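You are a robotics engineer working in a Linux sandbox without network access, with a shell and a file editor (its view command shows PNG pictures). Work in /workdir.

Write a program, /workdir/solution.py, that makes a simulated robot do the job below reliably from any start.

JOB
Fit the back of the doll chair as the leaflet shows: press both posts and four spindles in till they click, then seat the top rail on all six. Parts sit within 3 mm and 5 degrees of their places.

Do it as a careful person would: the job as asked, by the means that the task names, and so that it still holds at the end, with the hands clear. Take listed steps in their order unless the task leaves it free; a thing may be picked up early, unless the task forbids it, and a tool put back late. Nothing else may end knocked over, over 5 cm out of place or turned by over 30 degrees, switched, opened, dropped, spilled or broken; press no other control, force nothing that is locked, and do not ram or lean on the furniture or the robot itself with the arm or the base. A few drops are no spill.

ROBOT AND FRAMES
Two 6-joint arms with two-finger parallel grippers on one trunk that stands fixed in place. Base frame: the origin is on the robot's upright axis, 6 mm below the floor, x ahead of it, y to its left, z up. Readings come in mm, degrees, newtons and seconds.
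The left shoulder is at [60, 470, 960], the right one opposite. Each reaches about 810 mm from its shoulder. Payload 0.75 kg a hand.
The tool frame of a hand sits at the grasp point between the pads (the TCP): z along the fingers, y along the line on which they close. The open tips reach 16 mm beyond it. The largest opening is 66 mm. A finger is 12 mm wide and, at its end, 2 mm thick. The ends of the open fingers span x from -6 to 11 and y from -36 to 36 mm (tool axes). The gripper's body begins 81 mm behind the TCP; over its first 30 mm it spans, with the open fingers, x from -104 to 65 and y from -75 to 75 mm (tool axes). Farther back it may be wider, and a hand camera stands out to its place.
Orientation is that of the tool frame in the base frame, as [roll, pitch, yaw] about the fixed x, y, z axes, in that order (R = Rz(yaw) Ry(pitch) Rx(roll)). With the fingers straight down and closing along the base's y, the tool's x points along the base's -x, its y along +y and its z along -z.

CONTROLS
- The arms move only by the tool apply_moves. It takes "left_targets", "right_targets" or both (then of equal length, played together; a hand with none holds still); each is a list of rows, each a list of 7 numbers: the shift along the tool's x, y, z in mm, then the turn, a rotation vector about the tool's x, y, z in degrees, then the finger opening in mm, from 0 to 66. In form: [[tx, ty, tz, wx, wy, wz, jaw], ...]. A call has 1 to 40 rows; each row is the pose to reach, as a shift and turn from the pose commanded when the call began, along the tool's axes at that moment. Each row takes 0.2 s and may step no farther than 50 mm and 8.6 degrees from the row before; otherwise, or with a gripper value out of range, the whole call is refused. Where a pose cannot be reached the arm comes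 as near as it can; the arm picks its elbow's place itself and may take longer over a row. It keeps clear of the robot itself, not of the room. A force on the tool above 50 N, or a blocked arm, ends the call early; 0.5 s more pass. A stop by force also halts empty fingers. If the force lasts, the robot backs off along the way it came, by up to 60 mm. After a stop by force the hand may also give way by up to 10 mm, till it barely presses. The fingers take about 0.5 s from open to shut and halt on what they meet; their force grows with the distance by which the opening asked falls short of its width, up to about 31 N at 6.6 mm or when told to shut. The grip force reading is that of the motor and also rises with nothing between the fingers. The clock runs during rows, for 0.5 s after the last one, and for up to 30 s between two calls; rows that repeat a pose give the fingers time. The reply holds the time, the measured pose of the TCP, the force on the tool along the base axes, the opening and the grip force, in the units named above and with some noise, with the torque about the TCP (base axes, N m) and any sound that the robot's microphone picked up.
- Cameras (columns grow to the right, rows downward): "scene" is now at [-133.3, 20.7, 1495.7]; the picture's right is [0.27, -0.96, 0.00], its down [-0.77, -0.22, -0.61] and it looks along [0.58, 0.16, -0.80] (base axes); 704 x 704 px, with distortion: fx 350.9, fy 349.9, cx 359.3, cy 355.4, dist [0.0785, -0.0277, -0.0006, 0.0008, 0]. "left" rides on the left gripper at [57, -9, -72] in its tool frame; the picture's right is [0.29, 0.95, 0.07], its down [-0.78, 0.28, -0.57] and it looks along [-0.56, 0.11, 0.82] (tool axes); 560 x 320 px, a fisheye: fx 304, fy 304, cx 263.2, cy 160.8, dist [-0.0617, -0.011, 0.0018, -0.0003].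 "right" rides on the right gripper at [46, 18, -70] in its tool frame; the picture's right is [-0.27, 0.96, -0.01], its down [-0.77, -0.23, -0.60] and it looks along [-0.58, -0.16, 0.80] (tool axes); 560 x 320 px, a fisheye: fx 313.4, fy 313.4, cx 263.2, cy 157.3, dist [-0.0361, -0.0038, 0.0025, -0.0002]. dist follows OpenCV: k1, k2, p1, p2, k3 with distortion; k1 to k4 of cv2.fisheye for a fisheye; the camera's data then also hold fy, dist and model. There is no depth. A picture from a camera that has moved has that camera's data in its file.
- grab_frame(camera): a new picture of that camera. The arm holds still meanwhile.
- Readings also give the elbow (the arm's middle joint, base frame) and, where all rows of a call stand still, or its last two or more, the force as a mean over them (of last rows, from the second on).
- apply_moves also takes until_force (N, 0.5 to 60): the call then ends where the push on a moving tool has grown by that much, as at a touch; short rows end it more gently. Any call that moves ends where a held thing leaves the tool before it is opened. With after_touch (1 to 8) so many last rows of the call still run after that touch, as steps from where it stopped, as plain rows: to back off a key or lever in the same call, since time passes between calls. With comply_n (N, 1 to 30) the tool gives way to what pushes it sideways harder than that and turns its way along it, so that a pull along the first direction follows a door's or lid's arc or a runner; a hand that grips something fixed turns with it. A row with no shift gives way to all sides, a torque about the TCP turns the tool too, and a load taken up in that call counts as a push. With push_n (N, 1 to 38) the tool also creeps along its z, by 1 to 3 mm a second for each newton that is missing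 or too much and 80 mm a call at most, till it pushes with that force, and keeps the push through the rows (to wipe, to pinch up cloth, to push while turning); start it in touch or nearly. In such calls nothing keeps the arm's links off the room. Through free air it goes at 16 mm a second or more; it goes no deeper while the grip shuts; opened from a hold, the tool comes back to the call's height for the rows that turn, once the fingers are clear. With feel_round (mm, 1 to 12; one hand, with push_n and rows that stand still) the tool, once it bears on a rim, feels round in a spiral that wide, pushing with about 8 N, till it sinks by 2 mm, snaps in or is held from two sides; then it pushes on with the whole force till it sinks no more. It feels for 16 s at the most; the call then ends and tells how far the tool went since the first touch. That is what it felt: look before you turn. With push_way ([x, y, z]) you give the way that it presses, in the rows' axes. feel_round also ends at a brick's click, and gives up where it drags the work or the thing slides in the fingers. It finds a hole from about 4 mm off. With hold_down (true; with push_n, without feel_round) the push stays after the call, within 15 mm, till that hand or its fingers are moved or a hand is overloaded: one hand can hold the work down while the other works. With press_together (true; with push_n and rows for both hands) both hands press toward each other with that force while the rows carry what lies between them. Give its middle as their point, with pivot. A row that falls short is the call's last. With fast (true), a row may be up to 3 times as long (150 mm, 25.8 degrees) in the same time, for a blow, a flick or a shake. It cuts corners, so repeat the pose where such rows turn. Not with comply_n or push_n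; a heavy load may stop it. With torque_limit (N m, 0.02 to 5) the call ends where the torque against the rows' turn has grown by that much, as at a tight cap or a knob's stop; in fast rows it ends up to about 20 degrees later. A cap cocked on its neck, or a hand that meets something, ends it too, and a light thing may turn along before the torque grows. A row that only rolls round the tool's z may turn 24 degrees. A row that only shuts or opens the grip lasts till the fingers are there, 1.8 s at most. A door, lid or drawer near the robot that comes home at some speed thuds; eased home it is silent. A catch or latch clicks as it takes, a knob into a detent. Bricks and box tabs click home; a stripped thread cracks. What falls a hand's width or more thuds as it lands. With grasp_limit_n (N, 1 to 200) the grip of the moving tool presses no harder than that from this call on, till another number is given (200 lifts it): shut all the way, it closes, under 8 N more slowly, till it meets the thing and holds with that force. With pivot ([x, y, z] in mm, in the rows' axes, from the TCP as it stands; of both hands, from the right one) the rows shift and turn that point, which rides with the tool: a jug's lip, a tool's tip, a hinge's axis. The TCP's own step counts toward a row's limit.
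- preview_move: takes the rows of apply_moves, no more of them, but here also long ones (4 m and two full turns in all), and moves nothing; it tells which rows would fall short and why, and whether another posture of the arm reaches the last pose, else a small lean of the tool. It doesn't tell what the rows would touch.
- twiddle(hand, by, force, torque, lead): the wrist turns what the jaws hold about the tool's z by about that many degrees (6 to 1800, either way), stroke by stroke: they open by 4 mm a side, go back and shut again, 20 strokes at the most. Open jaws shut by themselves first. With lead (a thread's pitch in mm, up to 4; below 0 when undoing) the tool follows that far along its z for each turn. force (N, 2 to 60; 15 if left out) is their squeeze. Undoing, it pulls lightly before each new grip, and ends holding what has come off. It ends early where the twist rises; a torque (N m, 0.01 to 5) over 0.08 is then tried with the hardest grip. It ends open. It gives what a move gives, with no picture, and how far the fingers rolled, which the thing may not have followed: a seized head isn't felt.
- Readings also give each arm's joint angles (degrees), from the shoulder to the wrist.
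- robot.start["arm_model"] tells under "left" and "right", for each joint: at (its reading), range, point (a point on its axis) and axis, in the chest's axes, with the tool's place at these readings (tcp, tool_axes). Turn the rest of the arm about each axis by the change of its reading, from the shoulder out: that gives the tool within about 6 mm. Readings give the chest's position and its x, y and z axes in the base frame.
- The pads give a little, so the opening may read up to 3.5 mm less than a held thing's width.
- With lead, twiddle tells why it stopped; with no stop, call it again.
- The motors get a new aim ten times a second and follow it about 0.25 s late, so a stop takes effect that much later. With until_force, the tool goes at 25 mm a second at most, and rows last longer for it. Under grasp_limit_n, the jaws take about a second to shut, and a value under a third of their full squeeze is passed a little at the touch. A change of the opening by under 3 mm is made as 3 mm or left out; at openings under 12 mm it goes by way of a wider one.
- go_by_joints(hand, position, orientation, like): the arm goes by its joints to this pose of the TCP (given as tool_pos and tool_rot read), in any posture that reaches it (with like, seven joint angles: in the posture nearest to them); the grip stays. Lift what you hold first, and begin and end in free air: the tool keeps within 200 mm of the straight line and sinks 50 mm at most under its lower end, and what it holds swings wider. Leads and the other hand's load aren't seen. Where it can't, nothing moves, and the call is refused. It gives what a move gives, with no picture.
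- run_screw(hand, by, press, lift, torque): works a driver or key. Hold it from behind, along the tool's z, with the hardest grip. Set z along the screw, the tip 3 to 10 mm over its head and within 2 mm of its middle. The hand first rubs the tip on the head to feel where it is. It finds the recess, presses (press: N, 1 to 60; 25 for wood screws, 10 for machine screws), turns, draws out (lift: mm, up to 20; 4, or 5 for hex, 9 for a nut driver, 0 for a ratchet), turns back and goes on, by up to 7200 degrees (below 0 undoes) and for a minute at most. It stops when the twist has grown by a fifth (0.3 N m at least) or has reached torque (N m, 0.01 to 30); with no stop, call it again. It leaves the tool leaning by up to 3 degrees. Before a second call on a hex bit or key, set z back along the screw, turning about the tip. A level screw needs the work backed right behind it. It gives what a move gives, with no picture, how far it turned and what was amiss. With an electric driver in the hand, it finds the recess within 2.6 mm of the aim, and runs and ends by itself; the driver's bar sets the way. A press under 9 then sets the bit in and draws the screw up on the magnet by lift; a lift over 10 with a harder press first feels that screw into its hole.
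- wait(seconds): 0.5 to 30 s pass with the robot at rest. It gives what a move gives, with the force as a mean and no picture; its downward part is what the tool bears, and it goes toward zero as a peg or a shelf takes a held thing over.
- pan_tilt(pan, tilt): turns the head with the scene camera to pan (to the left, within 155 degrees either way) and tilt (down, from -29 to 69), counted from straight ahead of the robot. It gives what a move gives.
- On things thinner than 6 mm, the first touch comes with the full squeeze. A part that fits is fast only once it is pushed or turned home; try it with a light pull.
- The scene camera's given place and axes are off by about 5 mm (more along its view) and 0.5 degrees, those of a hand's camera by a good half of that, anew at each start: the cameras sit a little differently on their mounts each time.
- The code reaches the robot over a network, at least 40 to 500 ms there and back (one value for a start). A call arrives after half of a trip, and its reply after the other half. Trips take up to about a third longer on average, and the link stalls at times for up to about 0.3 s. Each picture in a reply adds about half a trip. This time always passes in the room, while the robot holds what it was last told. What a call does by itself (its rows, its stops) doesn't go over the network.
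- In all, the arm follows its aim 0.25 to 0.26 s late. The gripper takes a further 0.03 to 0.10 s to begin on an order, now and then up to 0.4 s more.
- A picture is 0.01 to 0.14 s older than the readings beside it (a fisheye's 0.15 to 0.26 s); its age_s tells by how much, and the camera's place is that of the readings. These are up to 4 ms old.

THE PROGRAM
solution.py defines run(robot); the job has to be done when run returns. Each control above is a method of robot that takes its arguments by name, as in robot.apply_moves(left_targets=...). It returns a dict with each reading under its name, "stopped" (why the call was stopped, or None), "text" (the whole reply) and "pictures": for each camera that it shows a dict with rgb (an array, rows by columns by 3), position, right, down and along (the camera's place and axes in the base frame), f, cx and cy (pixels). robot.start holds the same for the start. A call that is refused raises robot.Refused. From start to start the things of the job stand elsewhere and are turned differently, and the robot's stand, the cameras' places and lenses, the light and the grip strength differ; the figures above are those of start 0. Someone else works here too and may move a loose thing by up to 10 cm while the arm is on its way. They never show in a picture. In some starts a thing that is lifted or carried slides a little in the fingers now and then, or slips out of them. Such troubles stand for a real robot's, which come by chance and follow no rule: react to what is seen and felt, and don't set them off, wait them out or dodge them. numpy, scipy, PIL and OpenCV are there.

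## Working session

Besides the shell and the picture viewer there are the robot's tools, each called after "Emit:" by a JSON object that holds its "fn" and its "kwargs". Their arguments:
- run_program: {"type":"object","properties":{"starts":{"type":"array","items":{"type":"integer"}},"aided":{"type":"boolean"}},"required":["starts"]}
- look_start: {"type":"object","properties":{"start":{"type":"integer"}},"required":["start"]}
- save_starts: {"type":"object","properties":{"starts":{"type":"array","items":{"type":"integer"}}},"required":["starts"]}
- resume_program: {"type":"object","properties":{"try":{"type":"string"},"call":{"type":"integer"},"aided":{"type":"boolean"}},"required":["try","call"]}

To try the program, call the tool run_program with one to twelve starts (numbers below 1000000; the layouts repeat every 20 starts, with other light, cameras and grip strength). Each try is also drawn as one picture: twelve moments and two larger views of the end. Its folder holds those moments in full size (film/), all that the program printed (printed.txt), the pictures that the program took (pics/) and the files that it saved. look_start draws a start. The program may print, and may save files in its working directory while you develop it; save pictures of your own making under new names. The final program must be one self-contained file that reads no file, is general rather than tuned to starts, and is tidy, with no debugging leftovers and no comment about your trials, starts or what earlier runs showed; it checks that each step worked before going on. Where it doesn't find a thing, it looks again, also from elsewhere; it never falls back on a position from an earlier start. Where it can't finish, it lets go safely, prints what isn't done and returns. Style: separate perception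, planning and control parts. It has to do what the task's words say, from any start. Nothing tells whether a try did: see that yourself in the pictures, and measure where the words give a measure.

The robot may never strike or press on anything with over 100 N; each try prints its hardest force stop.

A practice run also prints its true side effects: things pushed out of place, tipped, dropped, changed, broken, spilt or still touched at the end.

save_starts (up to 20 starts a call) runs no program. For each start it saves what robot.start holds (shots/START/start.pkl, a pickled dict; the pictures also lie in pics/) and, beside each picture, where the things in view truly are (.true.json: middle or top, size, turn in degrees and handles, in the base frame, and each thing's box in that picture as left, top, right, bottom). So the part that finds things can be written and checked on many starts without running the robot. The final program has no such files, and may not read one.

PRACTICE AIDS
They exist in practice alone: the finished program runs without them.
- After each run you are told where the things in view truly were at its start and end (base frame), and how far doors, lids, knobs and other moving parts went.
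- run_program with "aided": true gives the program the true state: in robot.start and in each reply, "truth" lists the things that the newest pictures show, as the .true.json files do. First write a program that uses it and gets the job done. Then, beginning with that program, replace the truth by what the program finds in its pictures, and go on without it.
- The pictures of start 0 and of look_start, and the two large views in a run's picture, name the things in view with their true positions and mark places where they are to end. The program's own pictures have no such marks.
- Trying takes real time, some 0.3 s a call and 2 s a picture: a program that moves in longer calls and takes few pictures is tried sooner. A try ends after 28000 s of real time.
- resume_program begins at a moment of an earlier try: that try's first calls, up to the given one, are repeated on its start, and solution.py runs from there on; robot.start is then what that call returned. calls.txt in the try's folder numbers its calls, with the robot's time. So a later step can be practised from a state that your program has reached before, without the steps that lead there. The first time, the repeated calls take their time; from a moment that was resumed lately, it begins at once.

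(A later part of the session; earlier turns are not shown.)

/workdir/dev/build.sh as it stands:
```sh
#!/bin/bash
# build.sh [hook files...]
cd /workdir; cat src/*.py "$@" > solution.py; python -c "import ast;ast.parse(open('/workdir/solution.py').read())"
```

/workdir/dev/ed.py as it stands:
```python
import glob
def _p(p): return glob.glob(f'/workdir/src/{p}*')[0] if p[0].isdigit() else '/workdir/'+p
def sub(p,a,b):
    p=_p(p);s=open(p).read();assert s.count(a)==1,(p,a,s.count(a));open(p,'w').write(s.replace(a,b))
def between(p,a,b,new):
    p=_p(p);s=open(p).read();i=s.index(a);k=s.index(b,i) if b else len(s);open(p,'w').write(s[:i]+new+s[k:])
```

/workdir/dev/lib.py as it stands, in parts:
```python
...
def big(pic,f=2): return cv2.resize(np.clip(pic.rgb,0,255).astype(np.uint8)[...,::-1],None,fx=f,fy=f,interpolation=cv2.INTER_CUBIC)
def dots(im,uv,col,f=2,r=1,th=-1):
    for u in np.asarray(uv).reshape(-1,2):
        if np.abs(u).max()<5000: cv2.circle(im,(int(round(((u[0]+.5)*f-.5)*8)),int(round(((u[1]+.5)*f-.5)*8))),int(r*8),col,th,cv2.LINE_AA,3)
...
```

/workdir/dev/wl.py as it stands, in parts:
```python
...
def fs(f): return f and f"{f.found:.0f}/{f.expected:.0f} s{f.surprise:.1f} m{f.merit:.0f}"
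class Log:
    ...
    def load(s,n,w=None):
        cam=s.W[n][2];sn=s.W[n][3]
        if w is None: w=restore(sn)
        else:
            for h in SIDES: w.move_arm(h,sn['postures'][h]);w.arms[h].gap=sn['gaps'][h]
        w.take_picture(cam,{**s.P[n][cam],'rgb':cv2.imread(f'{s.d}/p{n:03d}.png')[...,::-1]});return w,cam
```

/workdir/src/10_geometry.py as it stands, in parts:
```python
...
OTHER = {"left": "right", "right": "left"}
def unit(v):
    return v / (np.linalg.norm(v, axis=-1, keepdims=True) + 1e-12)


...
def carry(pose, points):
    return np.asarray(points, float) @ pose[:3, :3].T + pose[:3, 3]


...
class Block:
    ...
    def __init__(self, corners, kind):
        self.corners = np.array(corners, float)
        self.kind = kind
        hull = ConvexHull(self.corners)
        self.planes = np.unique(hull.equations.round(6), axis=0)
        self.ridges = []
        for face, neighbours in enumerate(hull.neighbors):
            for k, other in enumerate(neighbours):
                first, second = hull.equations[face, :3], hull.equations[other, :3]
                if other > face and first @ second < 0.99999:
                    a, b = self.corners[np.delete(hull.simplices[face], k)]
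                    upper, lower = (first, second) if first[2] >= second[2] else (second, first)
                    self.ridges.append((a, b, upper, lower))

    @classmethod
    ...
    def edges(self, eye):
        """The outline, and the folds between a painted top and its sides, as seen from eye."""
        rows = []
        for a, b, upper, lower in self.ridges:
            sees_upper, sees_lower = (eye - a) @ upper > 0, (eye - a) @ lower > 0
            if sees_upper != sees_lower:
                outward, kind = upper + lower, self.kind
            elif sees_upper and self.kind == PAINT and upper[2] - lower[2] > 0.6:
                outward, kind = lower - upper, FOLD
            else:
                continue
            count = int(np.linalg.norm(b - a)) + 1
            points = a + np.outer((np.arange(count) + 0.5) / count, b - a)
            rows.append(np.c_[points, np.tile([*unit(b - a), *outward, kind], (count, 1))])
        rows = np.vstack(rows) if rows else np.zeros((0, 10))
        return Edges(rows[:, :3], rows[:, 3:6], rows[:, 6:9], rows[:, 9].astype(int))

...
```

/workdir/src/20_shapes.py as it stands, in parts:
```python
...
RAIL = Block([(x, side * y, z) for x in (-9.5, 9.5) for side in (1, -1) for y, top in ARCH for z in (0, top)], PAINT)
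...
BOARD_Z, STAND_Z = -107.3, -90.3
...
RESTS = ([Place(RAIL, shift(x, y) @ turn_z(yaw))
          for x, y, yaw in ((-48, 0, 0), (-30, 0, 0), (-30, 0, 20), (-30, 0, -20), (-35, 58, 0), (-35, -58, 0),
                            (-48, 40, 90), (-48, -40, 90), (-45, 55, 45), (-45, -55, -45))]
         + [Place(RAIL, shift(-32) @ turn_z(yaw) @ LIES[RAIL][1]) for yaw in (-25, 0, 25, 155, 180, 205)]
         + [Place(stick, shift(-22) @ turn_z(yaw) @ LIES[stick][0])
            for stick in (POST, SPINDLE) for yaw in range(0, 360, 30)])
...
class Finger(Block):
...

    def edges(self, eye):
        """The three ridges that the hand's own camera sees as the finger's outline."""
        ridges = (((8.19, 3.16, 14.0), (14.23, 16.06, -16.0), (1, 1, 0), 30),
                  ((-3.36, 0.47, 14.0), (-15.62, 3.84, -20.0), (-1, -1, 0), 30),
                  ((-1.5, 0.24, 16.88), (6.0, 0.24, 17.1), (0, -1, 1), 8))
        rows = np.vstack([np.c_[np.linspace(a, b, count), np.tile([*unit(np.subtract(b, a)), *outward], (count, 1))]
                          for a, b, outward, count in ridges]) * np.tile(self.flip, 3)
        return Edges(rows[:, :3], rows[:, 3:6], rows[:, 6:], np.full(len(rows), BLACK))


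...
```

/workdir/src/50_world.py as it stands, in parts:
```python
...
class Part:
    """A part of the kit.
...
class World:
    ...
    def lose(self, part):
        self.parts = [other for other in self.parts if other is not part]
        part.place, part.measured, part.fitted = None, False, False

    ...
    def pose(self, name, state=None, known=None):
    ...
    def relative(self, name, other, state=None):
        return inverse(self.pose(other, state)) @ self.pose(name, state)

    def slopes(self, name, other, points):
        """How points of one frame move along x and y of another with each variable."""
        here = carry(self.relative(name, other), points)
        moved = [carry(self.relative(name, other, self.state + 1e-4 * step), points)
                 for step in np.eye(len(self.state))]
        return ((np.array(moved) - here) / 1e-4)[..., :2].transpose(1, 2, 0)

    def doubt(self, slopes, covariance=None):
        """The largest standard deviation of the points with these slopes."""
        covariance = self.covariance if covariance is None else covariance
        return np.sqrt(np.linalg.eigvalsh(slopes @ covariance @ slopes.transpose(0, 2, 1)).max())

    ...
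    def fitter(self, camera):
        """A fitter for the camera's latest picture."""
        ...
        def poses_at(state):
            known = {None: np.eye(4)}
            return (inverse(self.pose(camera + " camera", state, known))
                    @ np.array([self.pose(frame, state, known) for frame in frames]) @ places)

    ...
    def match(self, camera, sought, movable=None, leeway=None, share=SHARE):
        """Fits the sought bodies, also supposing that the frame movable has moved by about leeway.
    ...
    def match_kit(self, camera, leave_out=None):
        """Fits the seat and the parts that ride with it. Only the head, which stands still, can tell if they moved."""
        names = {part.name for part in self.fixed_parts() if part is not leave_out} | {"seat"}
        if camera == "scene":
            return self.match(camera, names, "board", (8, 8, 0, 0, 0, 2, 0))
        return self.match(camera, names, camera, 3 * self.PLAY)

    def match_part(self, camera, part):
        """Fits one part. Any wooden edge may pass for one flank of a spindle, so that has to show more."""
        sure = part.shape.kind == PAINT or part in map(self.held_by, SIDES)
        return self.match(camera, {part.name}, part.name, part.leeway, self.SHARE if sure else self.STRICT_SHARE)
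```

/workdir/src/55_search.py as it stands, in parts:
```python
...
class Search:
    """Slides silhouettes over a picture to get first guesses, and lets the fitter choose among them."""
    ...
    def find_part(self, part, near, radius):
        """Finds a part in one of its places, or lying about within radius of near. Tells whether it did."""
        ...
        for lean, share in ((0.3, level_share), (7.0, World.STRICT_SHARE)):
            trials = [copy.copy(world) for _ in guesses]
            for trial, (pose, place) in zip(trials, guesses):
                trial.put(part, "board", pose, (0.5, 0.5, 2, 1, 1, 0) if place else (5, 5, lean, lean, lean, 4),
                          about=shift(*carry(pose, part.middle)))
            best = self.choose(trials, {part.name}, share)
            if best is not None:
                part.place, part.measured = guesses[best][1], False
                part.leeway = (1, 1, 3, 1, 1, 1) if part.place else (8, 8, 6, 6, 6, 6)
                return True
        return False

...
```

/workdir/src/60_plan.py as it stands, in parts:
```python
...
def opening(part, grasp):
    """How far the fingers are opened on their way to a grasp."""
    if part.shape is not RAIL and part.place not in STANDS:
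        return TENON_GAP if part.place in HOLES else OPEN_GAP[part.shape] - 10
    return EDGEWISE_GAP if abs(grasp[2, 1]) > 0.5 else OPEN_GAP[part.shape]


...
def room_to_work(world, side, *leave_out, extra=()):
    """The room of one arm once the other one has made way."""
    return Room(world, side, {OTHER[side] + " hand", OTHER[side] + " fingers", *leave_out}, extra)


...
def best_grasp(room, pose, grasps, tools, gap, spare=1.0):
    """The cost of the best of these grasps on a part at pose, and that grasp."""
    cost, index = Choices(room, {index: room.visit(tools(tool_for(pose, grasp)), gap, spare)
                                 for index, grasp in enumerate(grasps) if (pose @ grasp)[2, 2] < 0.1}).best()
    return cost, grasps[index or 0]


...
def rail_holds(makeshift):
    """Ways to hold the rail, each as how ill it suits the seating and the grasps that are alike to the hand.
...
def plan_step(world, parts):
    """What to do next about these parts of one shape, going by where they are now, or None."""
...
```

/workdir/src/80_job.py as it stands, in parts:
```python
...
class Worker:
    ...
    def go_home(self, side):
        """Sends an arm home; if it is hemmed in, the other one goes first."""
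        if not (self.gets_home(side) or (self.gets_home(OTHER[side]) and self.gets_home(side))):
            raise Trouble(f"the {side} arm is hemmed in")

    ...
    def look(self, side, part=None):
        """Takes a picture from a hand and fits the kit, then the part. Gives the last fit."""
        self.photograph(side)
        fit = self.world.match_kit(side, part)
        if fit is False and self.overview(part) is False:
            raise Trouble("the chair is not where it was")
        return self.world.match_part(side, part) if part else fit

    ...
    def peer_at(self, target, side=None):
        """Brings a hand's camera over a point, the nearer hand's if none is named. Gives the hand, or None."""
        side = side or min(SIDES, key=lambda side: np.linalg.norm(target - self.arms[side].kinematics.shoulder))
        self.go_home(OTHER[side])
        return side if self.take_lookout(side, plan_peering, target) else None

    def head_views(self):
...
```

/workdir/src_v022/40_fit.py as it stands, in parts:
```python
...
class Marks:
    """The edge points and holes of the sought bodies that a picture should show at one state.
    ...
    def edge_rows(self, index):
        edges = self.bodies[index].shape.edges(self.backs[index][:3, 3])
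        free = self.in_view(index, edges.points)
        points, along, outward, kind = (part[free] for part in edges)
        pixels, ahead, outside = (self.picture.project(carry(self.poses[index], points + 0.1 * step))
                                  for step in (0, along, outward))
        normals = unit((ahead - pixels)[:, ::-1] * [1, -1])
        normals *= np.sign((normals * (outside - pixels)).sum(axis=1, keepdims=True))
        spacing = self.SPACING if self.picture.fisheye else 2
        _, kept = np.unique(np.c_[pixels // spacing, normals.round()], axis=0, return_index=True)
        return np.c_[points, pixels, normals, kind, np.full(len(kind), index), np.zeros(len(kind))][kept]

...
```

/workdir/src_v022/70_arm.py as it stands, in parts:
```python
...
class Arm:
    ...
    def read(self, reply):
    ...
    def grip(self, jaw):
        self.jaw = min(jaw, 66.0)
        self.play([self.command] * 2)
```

Emit:
{"fn": "run_program", "kwargs": {"starts": [33], "aided": true}}

```text
start 33: the program ran to its end; ended at 605 s after 295 calls; force stops 0; side effects: chair crest was dropped, not set down; picture: runs/026_start33/film.png
truly, at the start (base frame, mm): top rail middle [509.0, 245.0, 778.0], turned -144.0 degrees; back post middle [391.0, 272.0, 822.0], turned 150.0 degrees; back post middle [397.0, 197.0, 822.0], turned -99.0 degrees; spindle middle [427.0, -138.0, 822.0], turned 104.0 degrees; spindle middle [433.0, -212.0, 822.0], turned 143.0 degrees; spindle middle [520.0, -130.0, 822.0], turned 29.0 degrees; spindle middle [526.0, -204.0, 822.0], turned 111.0 degrees; doll chair middle [497.0, 28.0, 812.0], turned -85.0 degrees; chair work board middle [478.0, 26.0, 758.0], turned -85.0 degrees
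truly, at the end (base frame, mm): top rail middle [508.0, 211.0, 769.0], turned -144.0 degrees; back post middle [556.0, -31.0, 911.0], turned -177.0 degrees; back post middle [545.0, 96.0, 911.0], turned -144.0 degrees; spindle middle [552.0, 20.0, 911.0], turned 68.0 degrees; spindle middle [547.0, 69.0, 911.0], turned 92.0 degrees; spindle middle [554.0, -4.0, 911.0], turned -54.0 degrees; spindle middle [549.0, 44.0, 911.0], turned 66.0 degrees; doll chair middle [497.0, 28.0, 812.0], turned -85.0 degrees
Trouble: dropped.
Trouble: no hand can get at top rail and bring it to its place.
Trouble: no hand can get at top rail and bring it to its place.
Trouble: no hand can get at top rail and bring it to its place.
Trouble: no hand can get at top rail and bring it to its place.
Trouble: no hand can get at top rail and bring it to its place.
Trouble: no hand can get at top rail and bring it to its place.
Trouble: no hand can get at top rail and bring it to its place.
Not fitted: top rail.
END calls 295 t 604.8 cpu 103
```

```bash
cd /workdir && ls runs/026_start33/o2[6-9]*; cat dev/b2.py; f=$(ls runs/026_start33/o*left.jpg | tail -1); cp $f v/t1.jpg
```

```text
runs/026_start33/o262_left.jpg
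runs/026_start33/o264_left.jpg
runs/026_start33/o269_left.jpg
runs/026_start33/o271_left.jpg
runs/026_start33/o276_left.jpg
runs/026_start33/o278_left.jpg
runs/026_start33/o283_left.jpg
runs/026_start33/o285_left.jpg
runs/026_start33/o290_left.jpg
runs/026_start33/o292_left.jpg
# coverage of the planner for parts that lie about. usage: b2.py stand|flat|post|spindle layouts n
from b1 import *
mode=sys.argv[1];res=[];T=[]
FEET=[Block.box((a*75-14,a*75+14),(b*83-14,b*83+14),(BOARD_Z,BOARD_Z+40),WOOD) for a in (1,-1) for b in (1,-1)]
for k in eval(sys.argv[2]):
  rng=np.random.default_rng(k)
  for n in range(int(sys.argv[3])):
    j=trueworld(k);w=j.world;i={'post':rng.integers(2),'spindle':2+rng.integers(4)}.get(mode,6)
    for p,h in zip(j.parts[:i],HOLES):w.put_in_place(p,h,h.pose);p.fitted=True
    p=j.parts[i];P0=w.relative(p.name,'board');w.lose(p)
    while True:
        r,a=100*np.sqrt(rng.uniform()),rng.uniform(0,360);xy=P0[:2,3]+r*np.array(cos_sin(a))
        yaw=bearing(P0[:3,0])+rng.normal()*25 if i==6 else rng.uniform(0,360)
        z=BOARD_Z if -164<xy[0]<122 and abs(xy[1])<314 else TABLE_Z
        if STAND_BLOCKS[1].distance(np.array([[*xy,STAND_Z-8]]))[0]<-7:z=STAND_Z
        P=shift(*xy,z)@turn_z(yaw)@LIES[p.shape][0 if mode=='stand' else -1];pts=carry(P,p.shape.wire(6))
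        if min(b.distance(pts+UP).min() for b in (*FEET,*STAND_BLOCKS,BOARD))>0 and all(o.shape.distance(carry(w.relative('board',o.name),pts)).min()>0 for o in w.parts):break
    w.put(p,'board',P,np.zeros(6));t=time.process_time();st=plan_step(w,[p]);T.append(time.process_time()-t);res.append(st is not None)
    if st is None or len(sys.argv)>4:print(k,xy.round(),round(z),round(yaw),ss(st),end=' ; ',flush=True)
print('\n',mode,sum(res),len(res),np.mean(T),max(T))
```

View /workdir/v/t1.jpg

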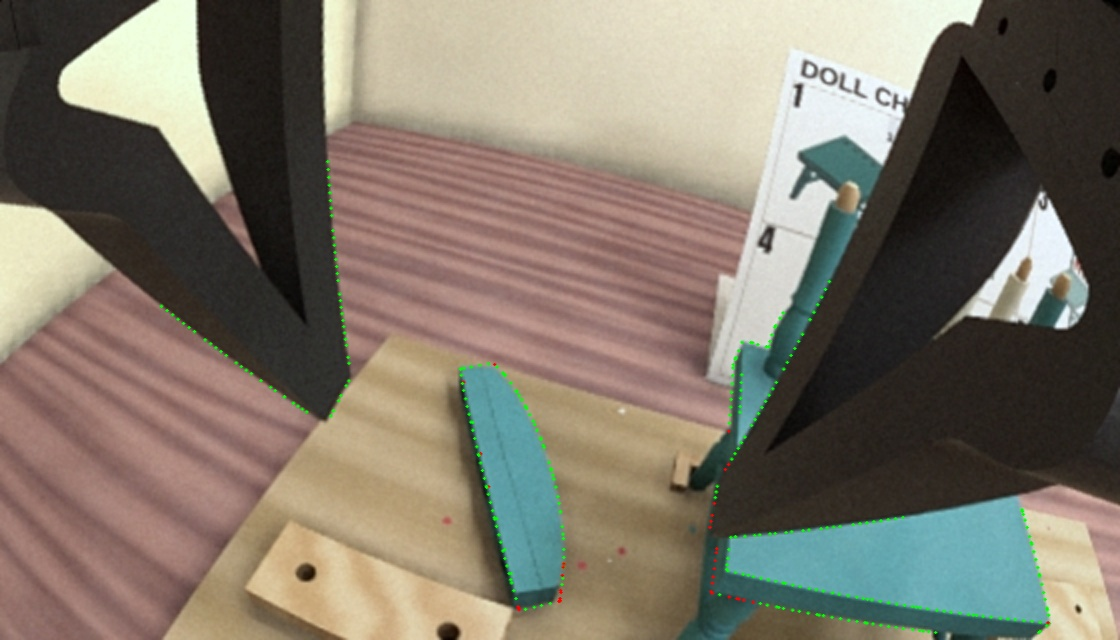

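```bash
cd /workdir && cat > dev/s5.py <<'EOF'
exec(open('/workdir/dev/wl.py').read())
L=Log('/workdir/runs/026_start33');n=min(k for k in L.W if k>271);w,cam=L.load(n);p=[p for p in w.parts if p.shape is RAIL][0]
print(w.relative(p.name,'board'),w.pose('board'))
holds=rail_holds(True);room=room_to_work(w,'left',p.name)
def table(pose,tools=taking,gap=None,room=room):
    return np.array([best_grasp(room,pose,a,tools,gap or opening(p,a[0]),0.35)[0] for c,a in holds])
take=table(w.pose(p.name));ok=np.flatnonzero(take<np.inf);print(len(holds),ok,take[ok])
for i in ok: print(i,holds[i][1][0][:3,3],holds[i][1][0][:3,2],holds[i][1][0][:3,0])
for k,r in enumerate(RESTS[:16]):
    t=table(w.pose('chair')@r.pose);print(k,(t<np.inf).sum(),ok[t[ok]<np.inf])
print(plan_step(w,[p]))
EOF
python dev/s5.py
```

```text
[[  -0.13   -0.85    0.51   23.06]
 [   0.09   -0.52   -0.85  201.2 ]
 [   0.99   -0.07    0.14 -109.24]
 [   0.      0.      0.      1.  ]] [[  0.98  -0.08   0.   500.57]
 [  0.08   0.98  -0.    26.04]
 [ -0.     0.     0.98 866.38]
 [  0.     0.     0.     1.  ]]
175 [] []
0 71 []
1 68 []
2 61 []
3 50 []
4 91 []
5 47 []
6 91 []
7 77 []
8 105 []
9 16 []
10 19 []
11 16 []
12 28 []
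13 19 []
14 14 []
15 28 []
None
```

```bash
cd /workdir && grep 'top rail\|kit ' runs/026_start33/trace.txt | sed -n '/#25[89]/,$p' | cut -c1-200 | head -24; python - <<'EOF'
import cv2,numpy as np
a=[cv2.imread(f'/workdir/runs/026_start33/p{n}.png')[::-1,::-1] for n in (269,271)]
cv2.imwrite('/workdir/v/t1.jpg',cv2.resize(np.hstack([x[100:,120:440] for x in a]),None,fx=2.4,fy=2.4,interpolation=cv2.INTER_CUBIC))
EOF
```

```text
(no output)
```

View /workdir/v/t1.jpg

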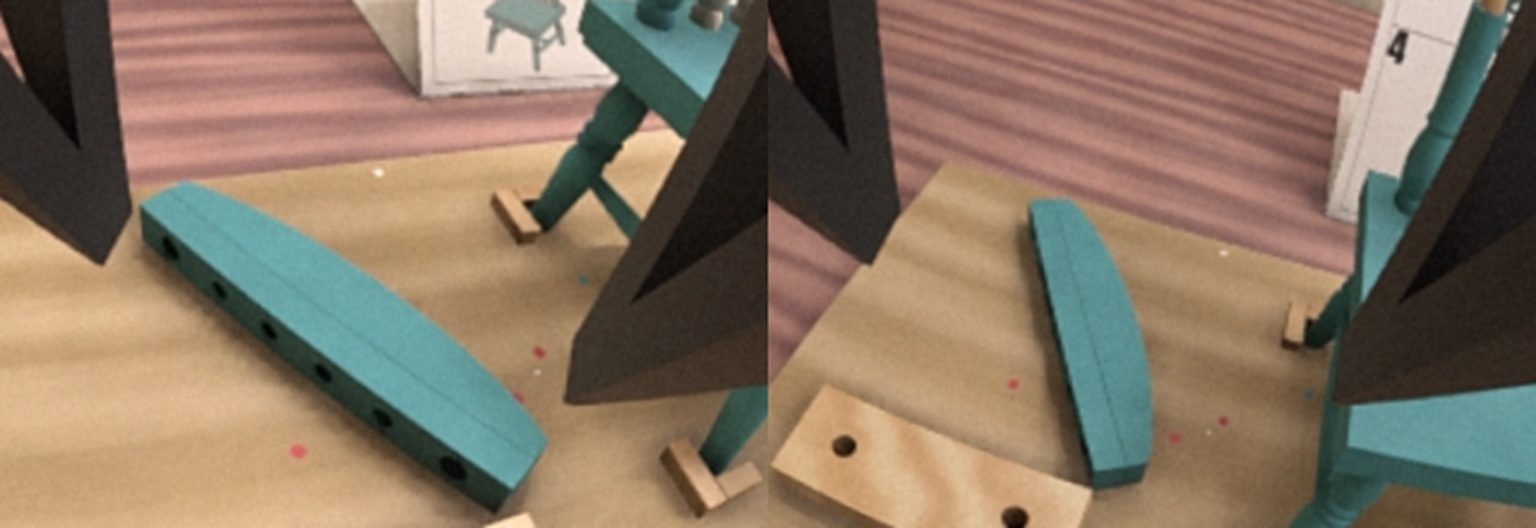

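```bash
cd /workdir && grep 'left top rail\|left kit ' runs/026_start33/trace.txt | grep '#2[67]' | cut -c1-200 | head -8; cat > dev/s6.py <<'EOF'
# replay find_part + following views for the rail
exec(open('/workdir/dev/wl.py').read())
for d,pairs in (('026_start33',((262,264),(269,271),(276,278),(283,285))),('024_start13',((284,286,290,292),(301,303,307)))):
  L=Log('/workdir/runs/'+d)
  for ns in pairs:
    w,cam=L.load(ns[0]);w.match_kit(cam);part=Part('top rail',RAIL);w.parts=[p for p in w.parts if p.name!=part.name]
    t=[e for e in L.L if e[0]==ns[0] and e[1]=='grab_frame'][0][3]['truth'];t=t['things'] if isinstance(t,dict) else t;t=[x for x in t if x['name']=='top rail'][0]
    Search(w,cam).find_part(part,np.array(t['centre']),40);out=[]
    for n in ns[1:]:
        w,cam=L.load(n,w);k=w.match_kit(cam);plain=copy.copy(w).match(cam,{part.name});f=w.match_part(cam,part);R=w.relative(part.name,'board')
        out.append(f"[{fs(plain)} -> {fs(f)} z{carry(R,part.middle)[2]-BOARD_Z:.1f} up{R[2,:3]} d{w.doubt(w.slopes(part.name,'chair',part.mates)):.1f}]")
    print(d,ns,*out)
EOF
python dev/s6.py; cat > /tmp/e.py <<'EOF'
import sys; sys.path.insert(0,'/workdir/dev')
from ed import *
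sub('10','''                    a, b = self.corners[np.delete(hull.simplices[face], k)]
                    upper, lower = (first, second) if first[2] >= second[2] else (second, first)
                    self.ridges.append((a, b, upper, lower))
''','''                    self.ridges.append((*self.corners[np.delete(hull.simplices[face], k)], first, second))
''')
sub('10','''    def edges(self, eye):
        """The outline, and the folds between a painted top and its sides, as seen from eye."""
        rows = []
        for a, b, upper, lower in self.ridges:
''','''    def edges(self, eye, up):
        """The outline, and the folds between a painted top and its sides, as seen from eye."""
        rows = []
        for a, b, first, second in self.ridges:
            upper, lower = (first, second) if first @ up >= second @ up else (second, first)
''')
sub('10','upper[2] - lower[2] > 0.6','(upper - lower) @ up > 0.6')
sub('10','''    def edges(self, eye):
        """Both flanks''','''    def edges(self, eye, up):
        """Both flanks''')
sub('20','def edges(self, eye):','def edges(self, eye, up):')
sub('40','''        edges = self.bodies[index].shape.edges(self.backs[index][:3, 3])
''','''        back = self.backs[index]
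        edges = self.bodies[index].shape.edges(back[:3, 3], unit(back[:3, :3] @ self.picture.told_pose[2, :3]))
''')
EOF
python /tmp/e.py; echo; python dev/s6.py
```

```text
        > inspect left top rail [517.5, 209.1, 761.9] 40 [#261 t530]
          #262 left kit fit 140/158 s0.2 board [500.7  26.1 866.4] 4.8 0.9792 chair [-0.5 -0.5 -0.1] play [-0.1 -0.  -0.  -0.   0.   0. ] err [ 1.5 -2.7  1.5] (0.2s)
          #264 left kit fit 136/151 s4.7 board [500.6  26.1 866.4] 4.8 0.9792 chair [-0.4 -0.4 -0.1] play [-0.2 -0.1 -0.1  0.   0.   0.1] err [ 1.5 -2.6  1.6] (0.1s)
          #264 left top rail fit 87/101 s8.6 err [ 9.2 -1.8 -6.8] tilt 81.6/90 miss [[-86.1, 232.4, -207.2], [24.2, 170.6, -199.9]] lean [ 29.3 -48.5] doubt 2.53 (0.1s)
        > inspect left top rail [517.2, 209.1, 762.2] 40 [#268 t545]
          #269 left kit fit 148/167 s0.5 board [500.6  26.1 866.4] 4.8 0.9792 chair [-0.4 -0.4 -0.1] play [-0.2 -0.1 -0.1 -0.  -0.1  0. ] err [ 1.4 -2.6  1.6] (0.2s)
          #271 left kit fit 139/156 s3.8 board [500.6  26.  866.4] 4.8 0.9791 chair [-0.3 -0.3 -0.2] play [-0.1 -0.1 -0.1  0.   0.   0.1] err [ 1.5 -2.6  1.6] (0.1s)
          #271 left top rail fit 87/103 s9.0 err [ 9.3 -1.7 -6.9] tilt 81.7/90 miss [[-86.0, 232.5, -207.8], [24.2, 170.8, -199.7]] lean [ 29.3 -48.5] doubt 2.49 (0.1s)
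026_start33 (262, 264) [96/109 s39.4 m10 -> 87/101 s8.6 m46 z0.9 up[ 0.99 -0.06  0.15] d2.5]
026_start33 (269, 271) [90/111 s33.0 m13 -> 87/103 s9.0 m45 z0.8 up[ 0.99 -0.07  0.14] d2.5]
026_start33 (276, 278) [False -> 89/103 s9.8 m45 z0.8 up[ 0.99 -0.06  0.14] d2.5]
026_start33 (283, 285) [100/114 s38.7 m13 -> 86/103 s9.4 m44 z0.5 up[ 0.99 -0.07  0.12] d2.5]
024_start13 (284, 286, 290, 292) [81/100 s19.3 m21 -> 77/94 s6.7 m36 z3.0 up[ 0.99 -0.03  0.1 ] d3.0] [131/150 s16.0 m69 -> 132/142 s2.4 m87 z9.0 up[ 1.   -0.01 -0.02] d1.1] [147/156 s0.8 m100 -> 147/156 s0.8 m100 z9.1 up[ 1.   -0.01 -0.02] d0.9]
024_start13 (301, 303, 307) [78/101 s18.7 m20 -> 73/91 s8.9 m34 z-0.6 up[ 1.   -0.05  0.05] d3.2] [135/147 s17.0 m75 -> 132/141 s3.7 m86 z9.3 up[ 1.   -0.01 -0.02] d1.1]

026_start33 (262, 264) [97/117 s39.2 m13 -> 87/102 s7.5 m47 z3.3 up[ 0.99 -0.02  0.17] d2.4]
026_start33 (269, 271) [101/117 s33.6 m20 -> 88/103 s7.1 m46 z3.5 up[ 0.99 -0.03  0.16] d2.4]
026_start33 (276, 278) [101/118 s39.9 m15 -> 92/104 s8.0 m47 z3.5 up[ 0.99 -0.03  0.16] d2.4]
026_start33 (283, 285) [95/119 s36.7 m16 -> 85/99 s7.1 m44 z3.1 up[ 0.99 -0.03  0.16] d2.5]
024_start13 (284, 286, 290, 292) [81/99 s19.1 m23 -> 76/90 s6.1 m39 z2.2 up[ 1.   -0.03  0.06] d3.1] [138/149 s12.2 m82 -> 140/141 s2.4 m94 z8.8 up[ 1.   -0.01 -0.03] d1.1] [152/161 s0.8 m102 -> 152/161 s0.8 m102 z9.0 up[ 1.   -0.01 -0.02] d0.9]
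024_start13 (301, 303, 307) [81/100 s17.5 m23 -> 76/91 s7.0 m38 z1.8 up[ 1.   -0.03  0.07] d3.1] [135/145 s13.6 m77 -> 139/146 s2.7 m92 z9.2 up[ 1.   -0.01 -0.02] d1.1]
```

```bash
cd /workdir && cat > dev/s7.py <<'EOF'
exec(open('/workdir/dev/wl.py').read())
def ov(w,cam):
    pic=w.pictures[cam];ft=w.fitter(cam);M=ft.poses_at(w.state);m=Marks(pic,ft.bodies,{'top rail'},M,M[None]*0,np.zeros(11));F=4
    im=big(pic,F)
    for k in set(m.kind):dots(im,m.pixels[m.kind==k],(0,0,255) if k else (0,255,255),F,1.3)
    c=m.pixels.mean(0).astype(int);return im[::1][max(0,c[1]-80)*F:(max(0,c[1]-80)+160)*F,(c[0]-95)*F:(c[0]+95)*F][::-1,::-1]
L=Log('/workdir/runs/026_start33');ns=(269,271)
w,cam=L.load(ns[0]);w.match_kit(cam);part=Part('top rail',RAIL);w.parts=[p for p in w.parts if p.name!=part.name]
t=[e for e in L.L if e[0]==ns[0] and e[1]=='grab_frame'][0][3]['truth'];t=t['things'] if isinstance(t,dict) else t;print([x for x in t if x['name'] in('top rail','doll chair')]);t=[x for x in t if x['name']=='top rail'][0]
Search(w,cam).find_part(part,np.array(t['centre']),40);A=ov(w,cam);print(carry(w.pose(part.name),part.middle),carry(w.relative(part.name,'board'),part.middle),w.pose('board')[:3,3])
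w,cam=L.load(ns[1],w);w.match_kit(cam);B=ov(w,cam)
cv2.imwrite('/workdir/v/t1.jpg',np.hstack([A,B]))
EOF
python dev/s7.py
```

```text
[{'name': 'top rail', 'centre': [508.0, 211.0, 769.0], 'size': [164.0, 19.0, 37.0], 'yaw': -144.0, 'tilt': 90, 'foot_top_z': [760.0, 779.0]}, {'name': 'doll chair', 'centre': [497.0, 28.0, 812.0], 'size': [167.0, 147.0, 105.0], 'yaw': -85.0, 'tilt': 0, 'foot_top_z': [760.0, 865.0]}]
[511.63 209.12 770.58] [ 26.99 185.35 -97.86] [500.56  26.05 866.4 ]
```

View /workdir/v/t1.jpg

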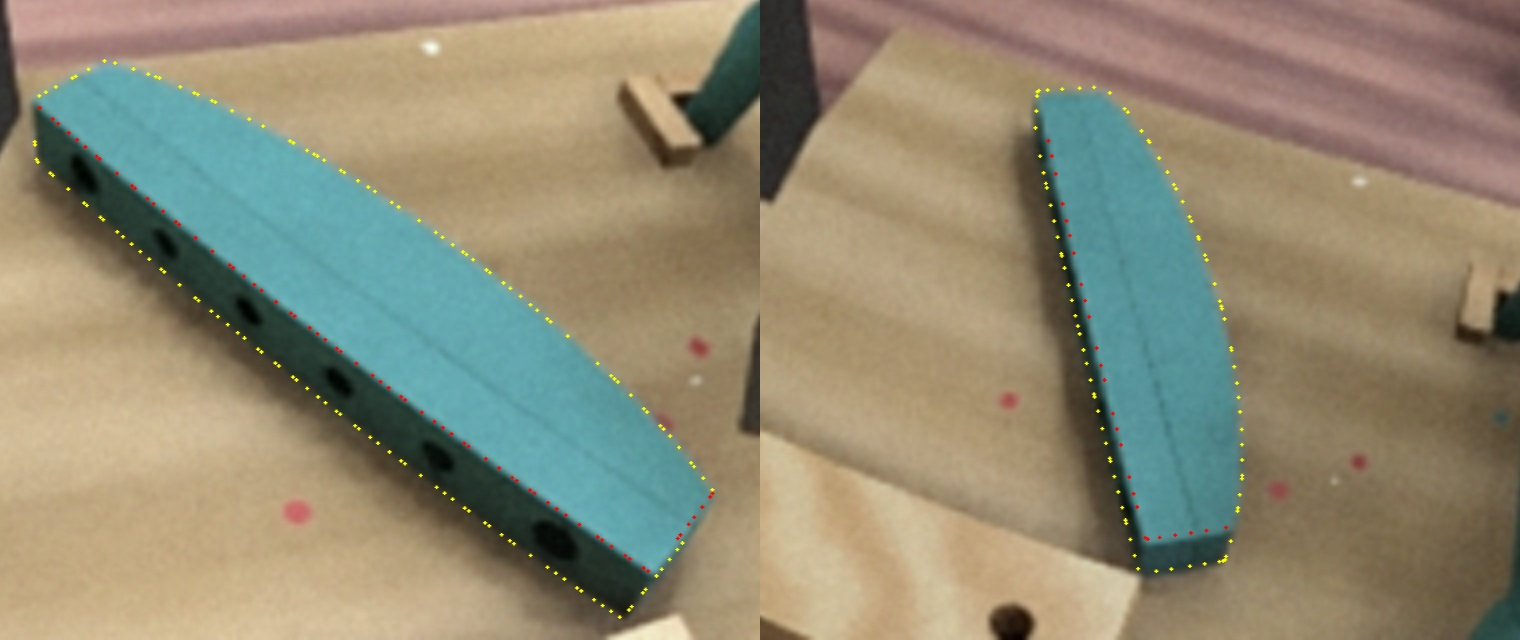

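```bash
cd /workdir && cat > /tmp/e.py <<'EOF'
import sys; sys.path.insert(0,'/workdir/dev')
from ed import *
sub('55','if part.place else (8, 8, 6, 6, 6, 6)','if part.place else (8, 8, lean, lean, lean, 6)')
sub('80','''        self.go_home(OTHER[side])
        self.arms[side].grip(opening(part, step.grasp))
''','''        if not part.place:  # the views from close by can also tell a slight lean
            part.leeway = (8, 8, 4, 4, 4, 6)
        self.go_home(OTHER[side])
        self.arms[side].grip(opening(part, step.grasp))
''')
sub('dev/s6.py','''w,cam=L.load(n,w);k=''','''part.leeway=part.leeway if n==ns[1] else (8,8,4,4,4,6);w,cam=L.load(n,w);k=''')
sub('dev/s6.py','''    print(d,ns,*out)''','''    s=plan_step(w,[part]);print(d,ns,*out,s and (round(s.cost,1),RESTS.index(s.place)))''')
EOF
python /tmp/e.py; python dev/s6.py; dev/build.sh dev/hook.py dev/fault.py
```

```text
026_start33 (262, 264) [97/117 s39.2 m13 -> 102/117 s36.5 m18 z9.4 up[ 1.   -0.    0.01] d0.9] (np.float64(20.5), 4)
026_start33 (269, 271) [101/117 s33.6 m20 -> 101/117 s33.6 m20 z9.4 up[ 1. -0.  0.] d0.7] (np.float64(20.6), 4)
026_start33 (276, 278) [101/118 s39.9 m15 -> 101/118 s39.9 m15 z9.4 up[ 1. -0.  0.] d0.7] (np.float64(20.4), 4)
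026_start33 (283, 285) [95/119 s36.7 m16 -> 106/121 s35.7 m22 z9.4 up[ 1.   -0.    0.01] d0.8] (np.float64(20.5), 4)
024_start13 (284, 286, 290, 292) [81/99 s19.1 m23 -> 81/99 s19.1 m23 z9.4 up[ 1. -0.  0.] d0.8] [133/142 s3.0 m87 -> 133/142 s3.0 m87 z9.3 up[ 1. -0. -0.] d0.7] [150/161 s0.5 m102 -> 150/161 s0.5 m102 z9.3 up[ 1. -0. -0.] d0.6] (np.float64(20.1), 4)
024_start13 (301, 303, 307) [81/100 s17.5 m23 -> 81/100 s17.5 m23 z9.4 up[ 1. -0.  0.] d0.7] [136/145 s3.6 m89 -> 136/145 s3.6 m89 z9.4 up[ 1. -0.  0.] d0.6] (np.float64(20.0), 4)
```

```bash
cd /workdir && cat > /tmp/e.py <<'EOF'
import sys; sys.path.insert(0,'/workdir/dev')
from ed import *
between('80','''        for _ in range(3):
            side = self.peer_at(carry''','''

# ======================================================================================
# Control, part 3''','''        for _ in range(3):
            side = self.peer_at(carry(self.world.pose(part.name), part.middle))
            if not side or self.look(side, part):
                part.measured = True
                return True
        self.world.lose(part)
        return False
''')
EOF
python /tmp/e.py; dev/build.sh dev/hook.py dev/fault.py; sed -n '/def inspect/,/^# Control, part 3/p' src/80_job.py
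```

```text
    def inspect(self, side, part, near, radius):
        """Searches a hand's view for a part and measures it again from elsewhere. Tells whether it is there."""
        self.look(side)
        if not Search(self.world, side).find_part(part, near, radius):
            return False
        for _ in range(3):
            side = self.peer_at(carry(self.world.pose(part.name), part.middle))
            if not side or self.look(side, part):
                part.measured = True
                return True
        self.world.lose(part)
        return False


# ======================================================================================
# Control, part 3: the job
```

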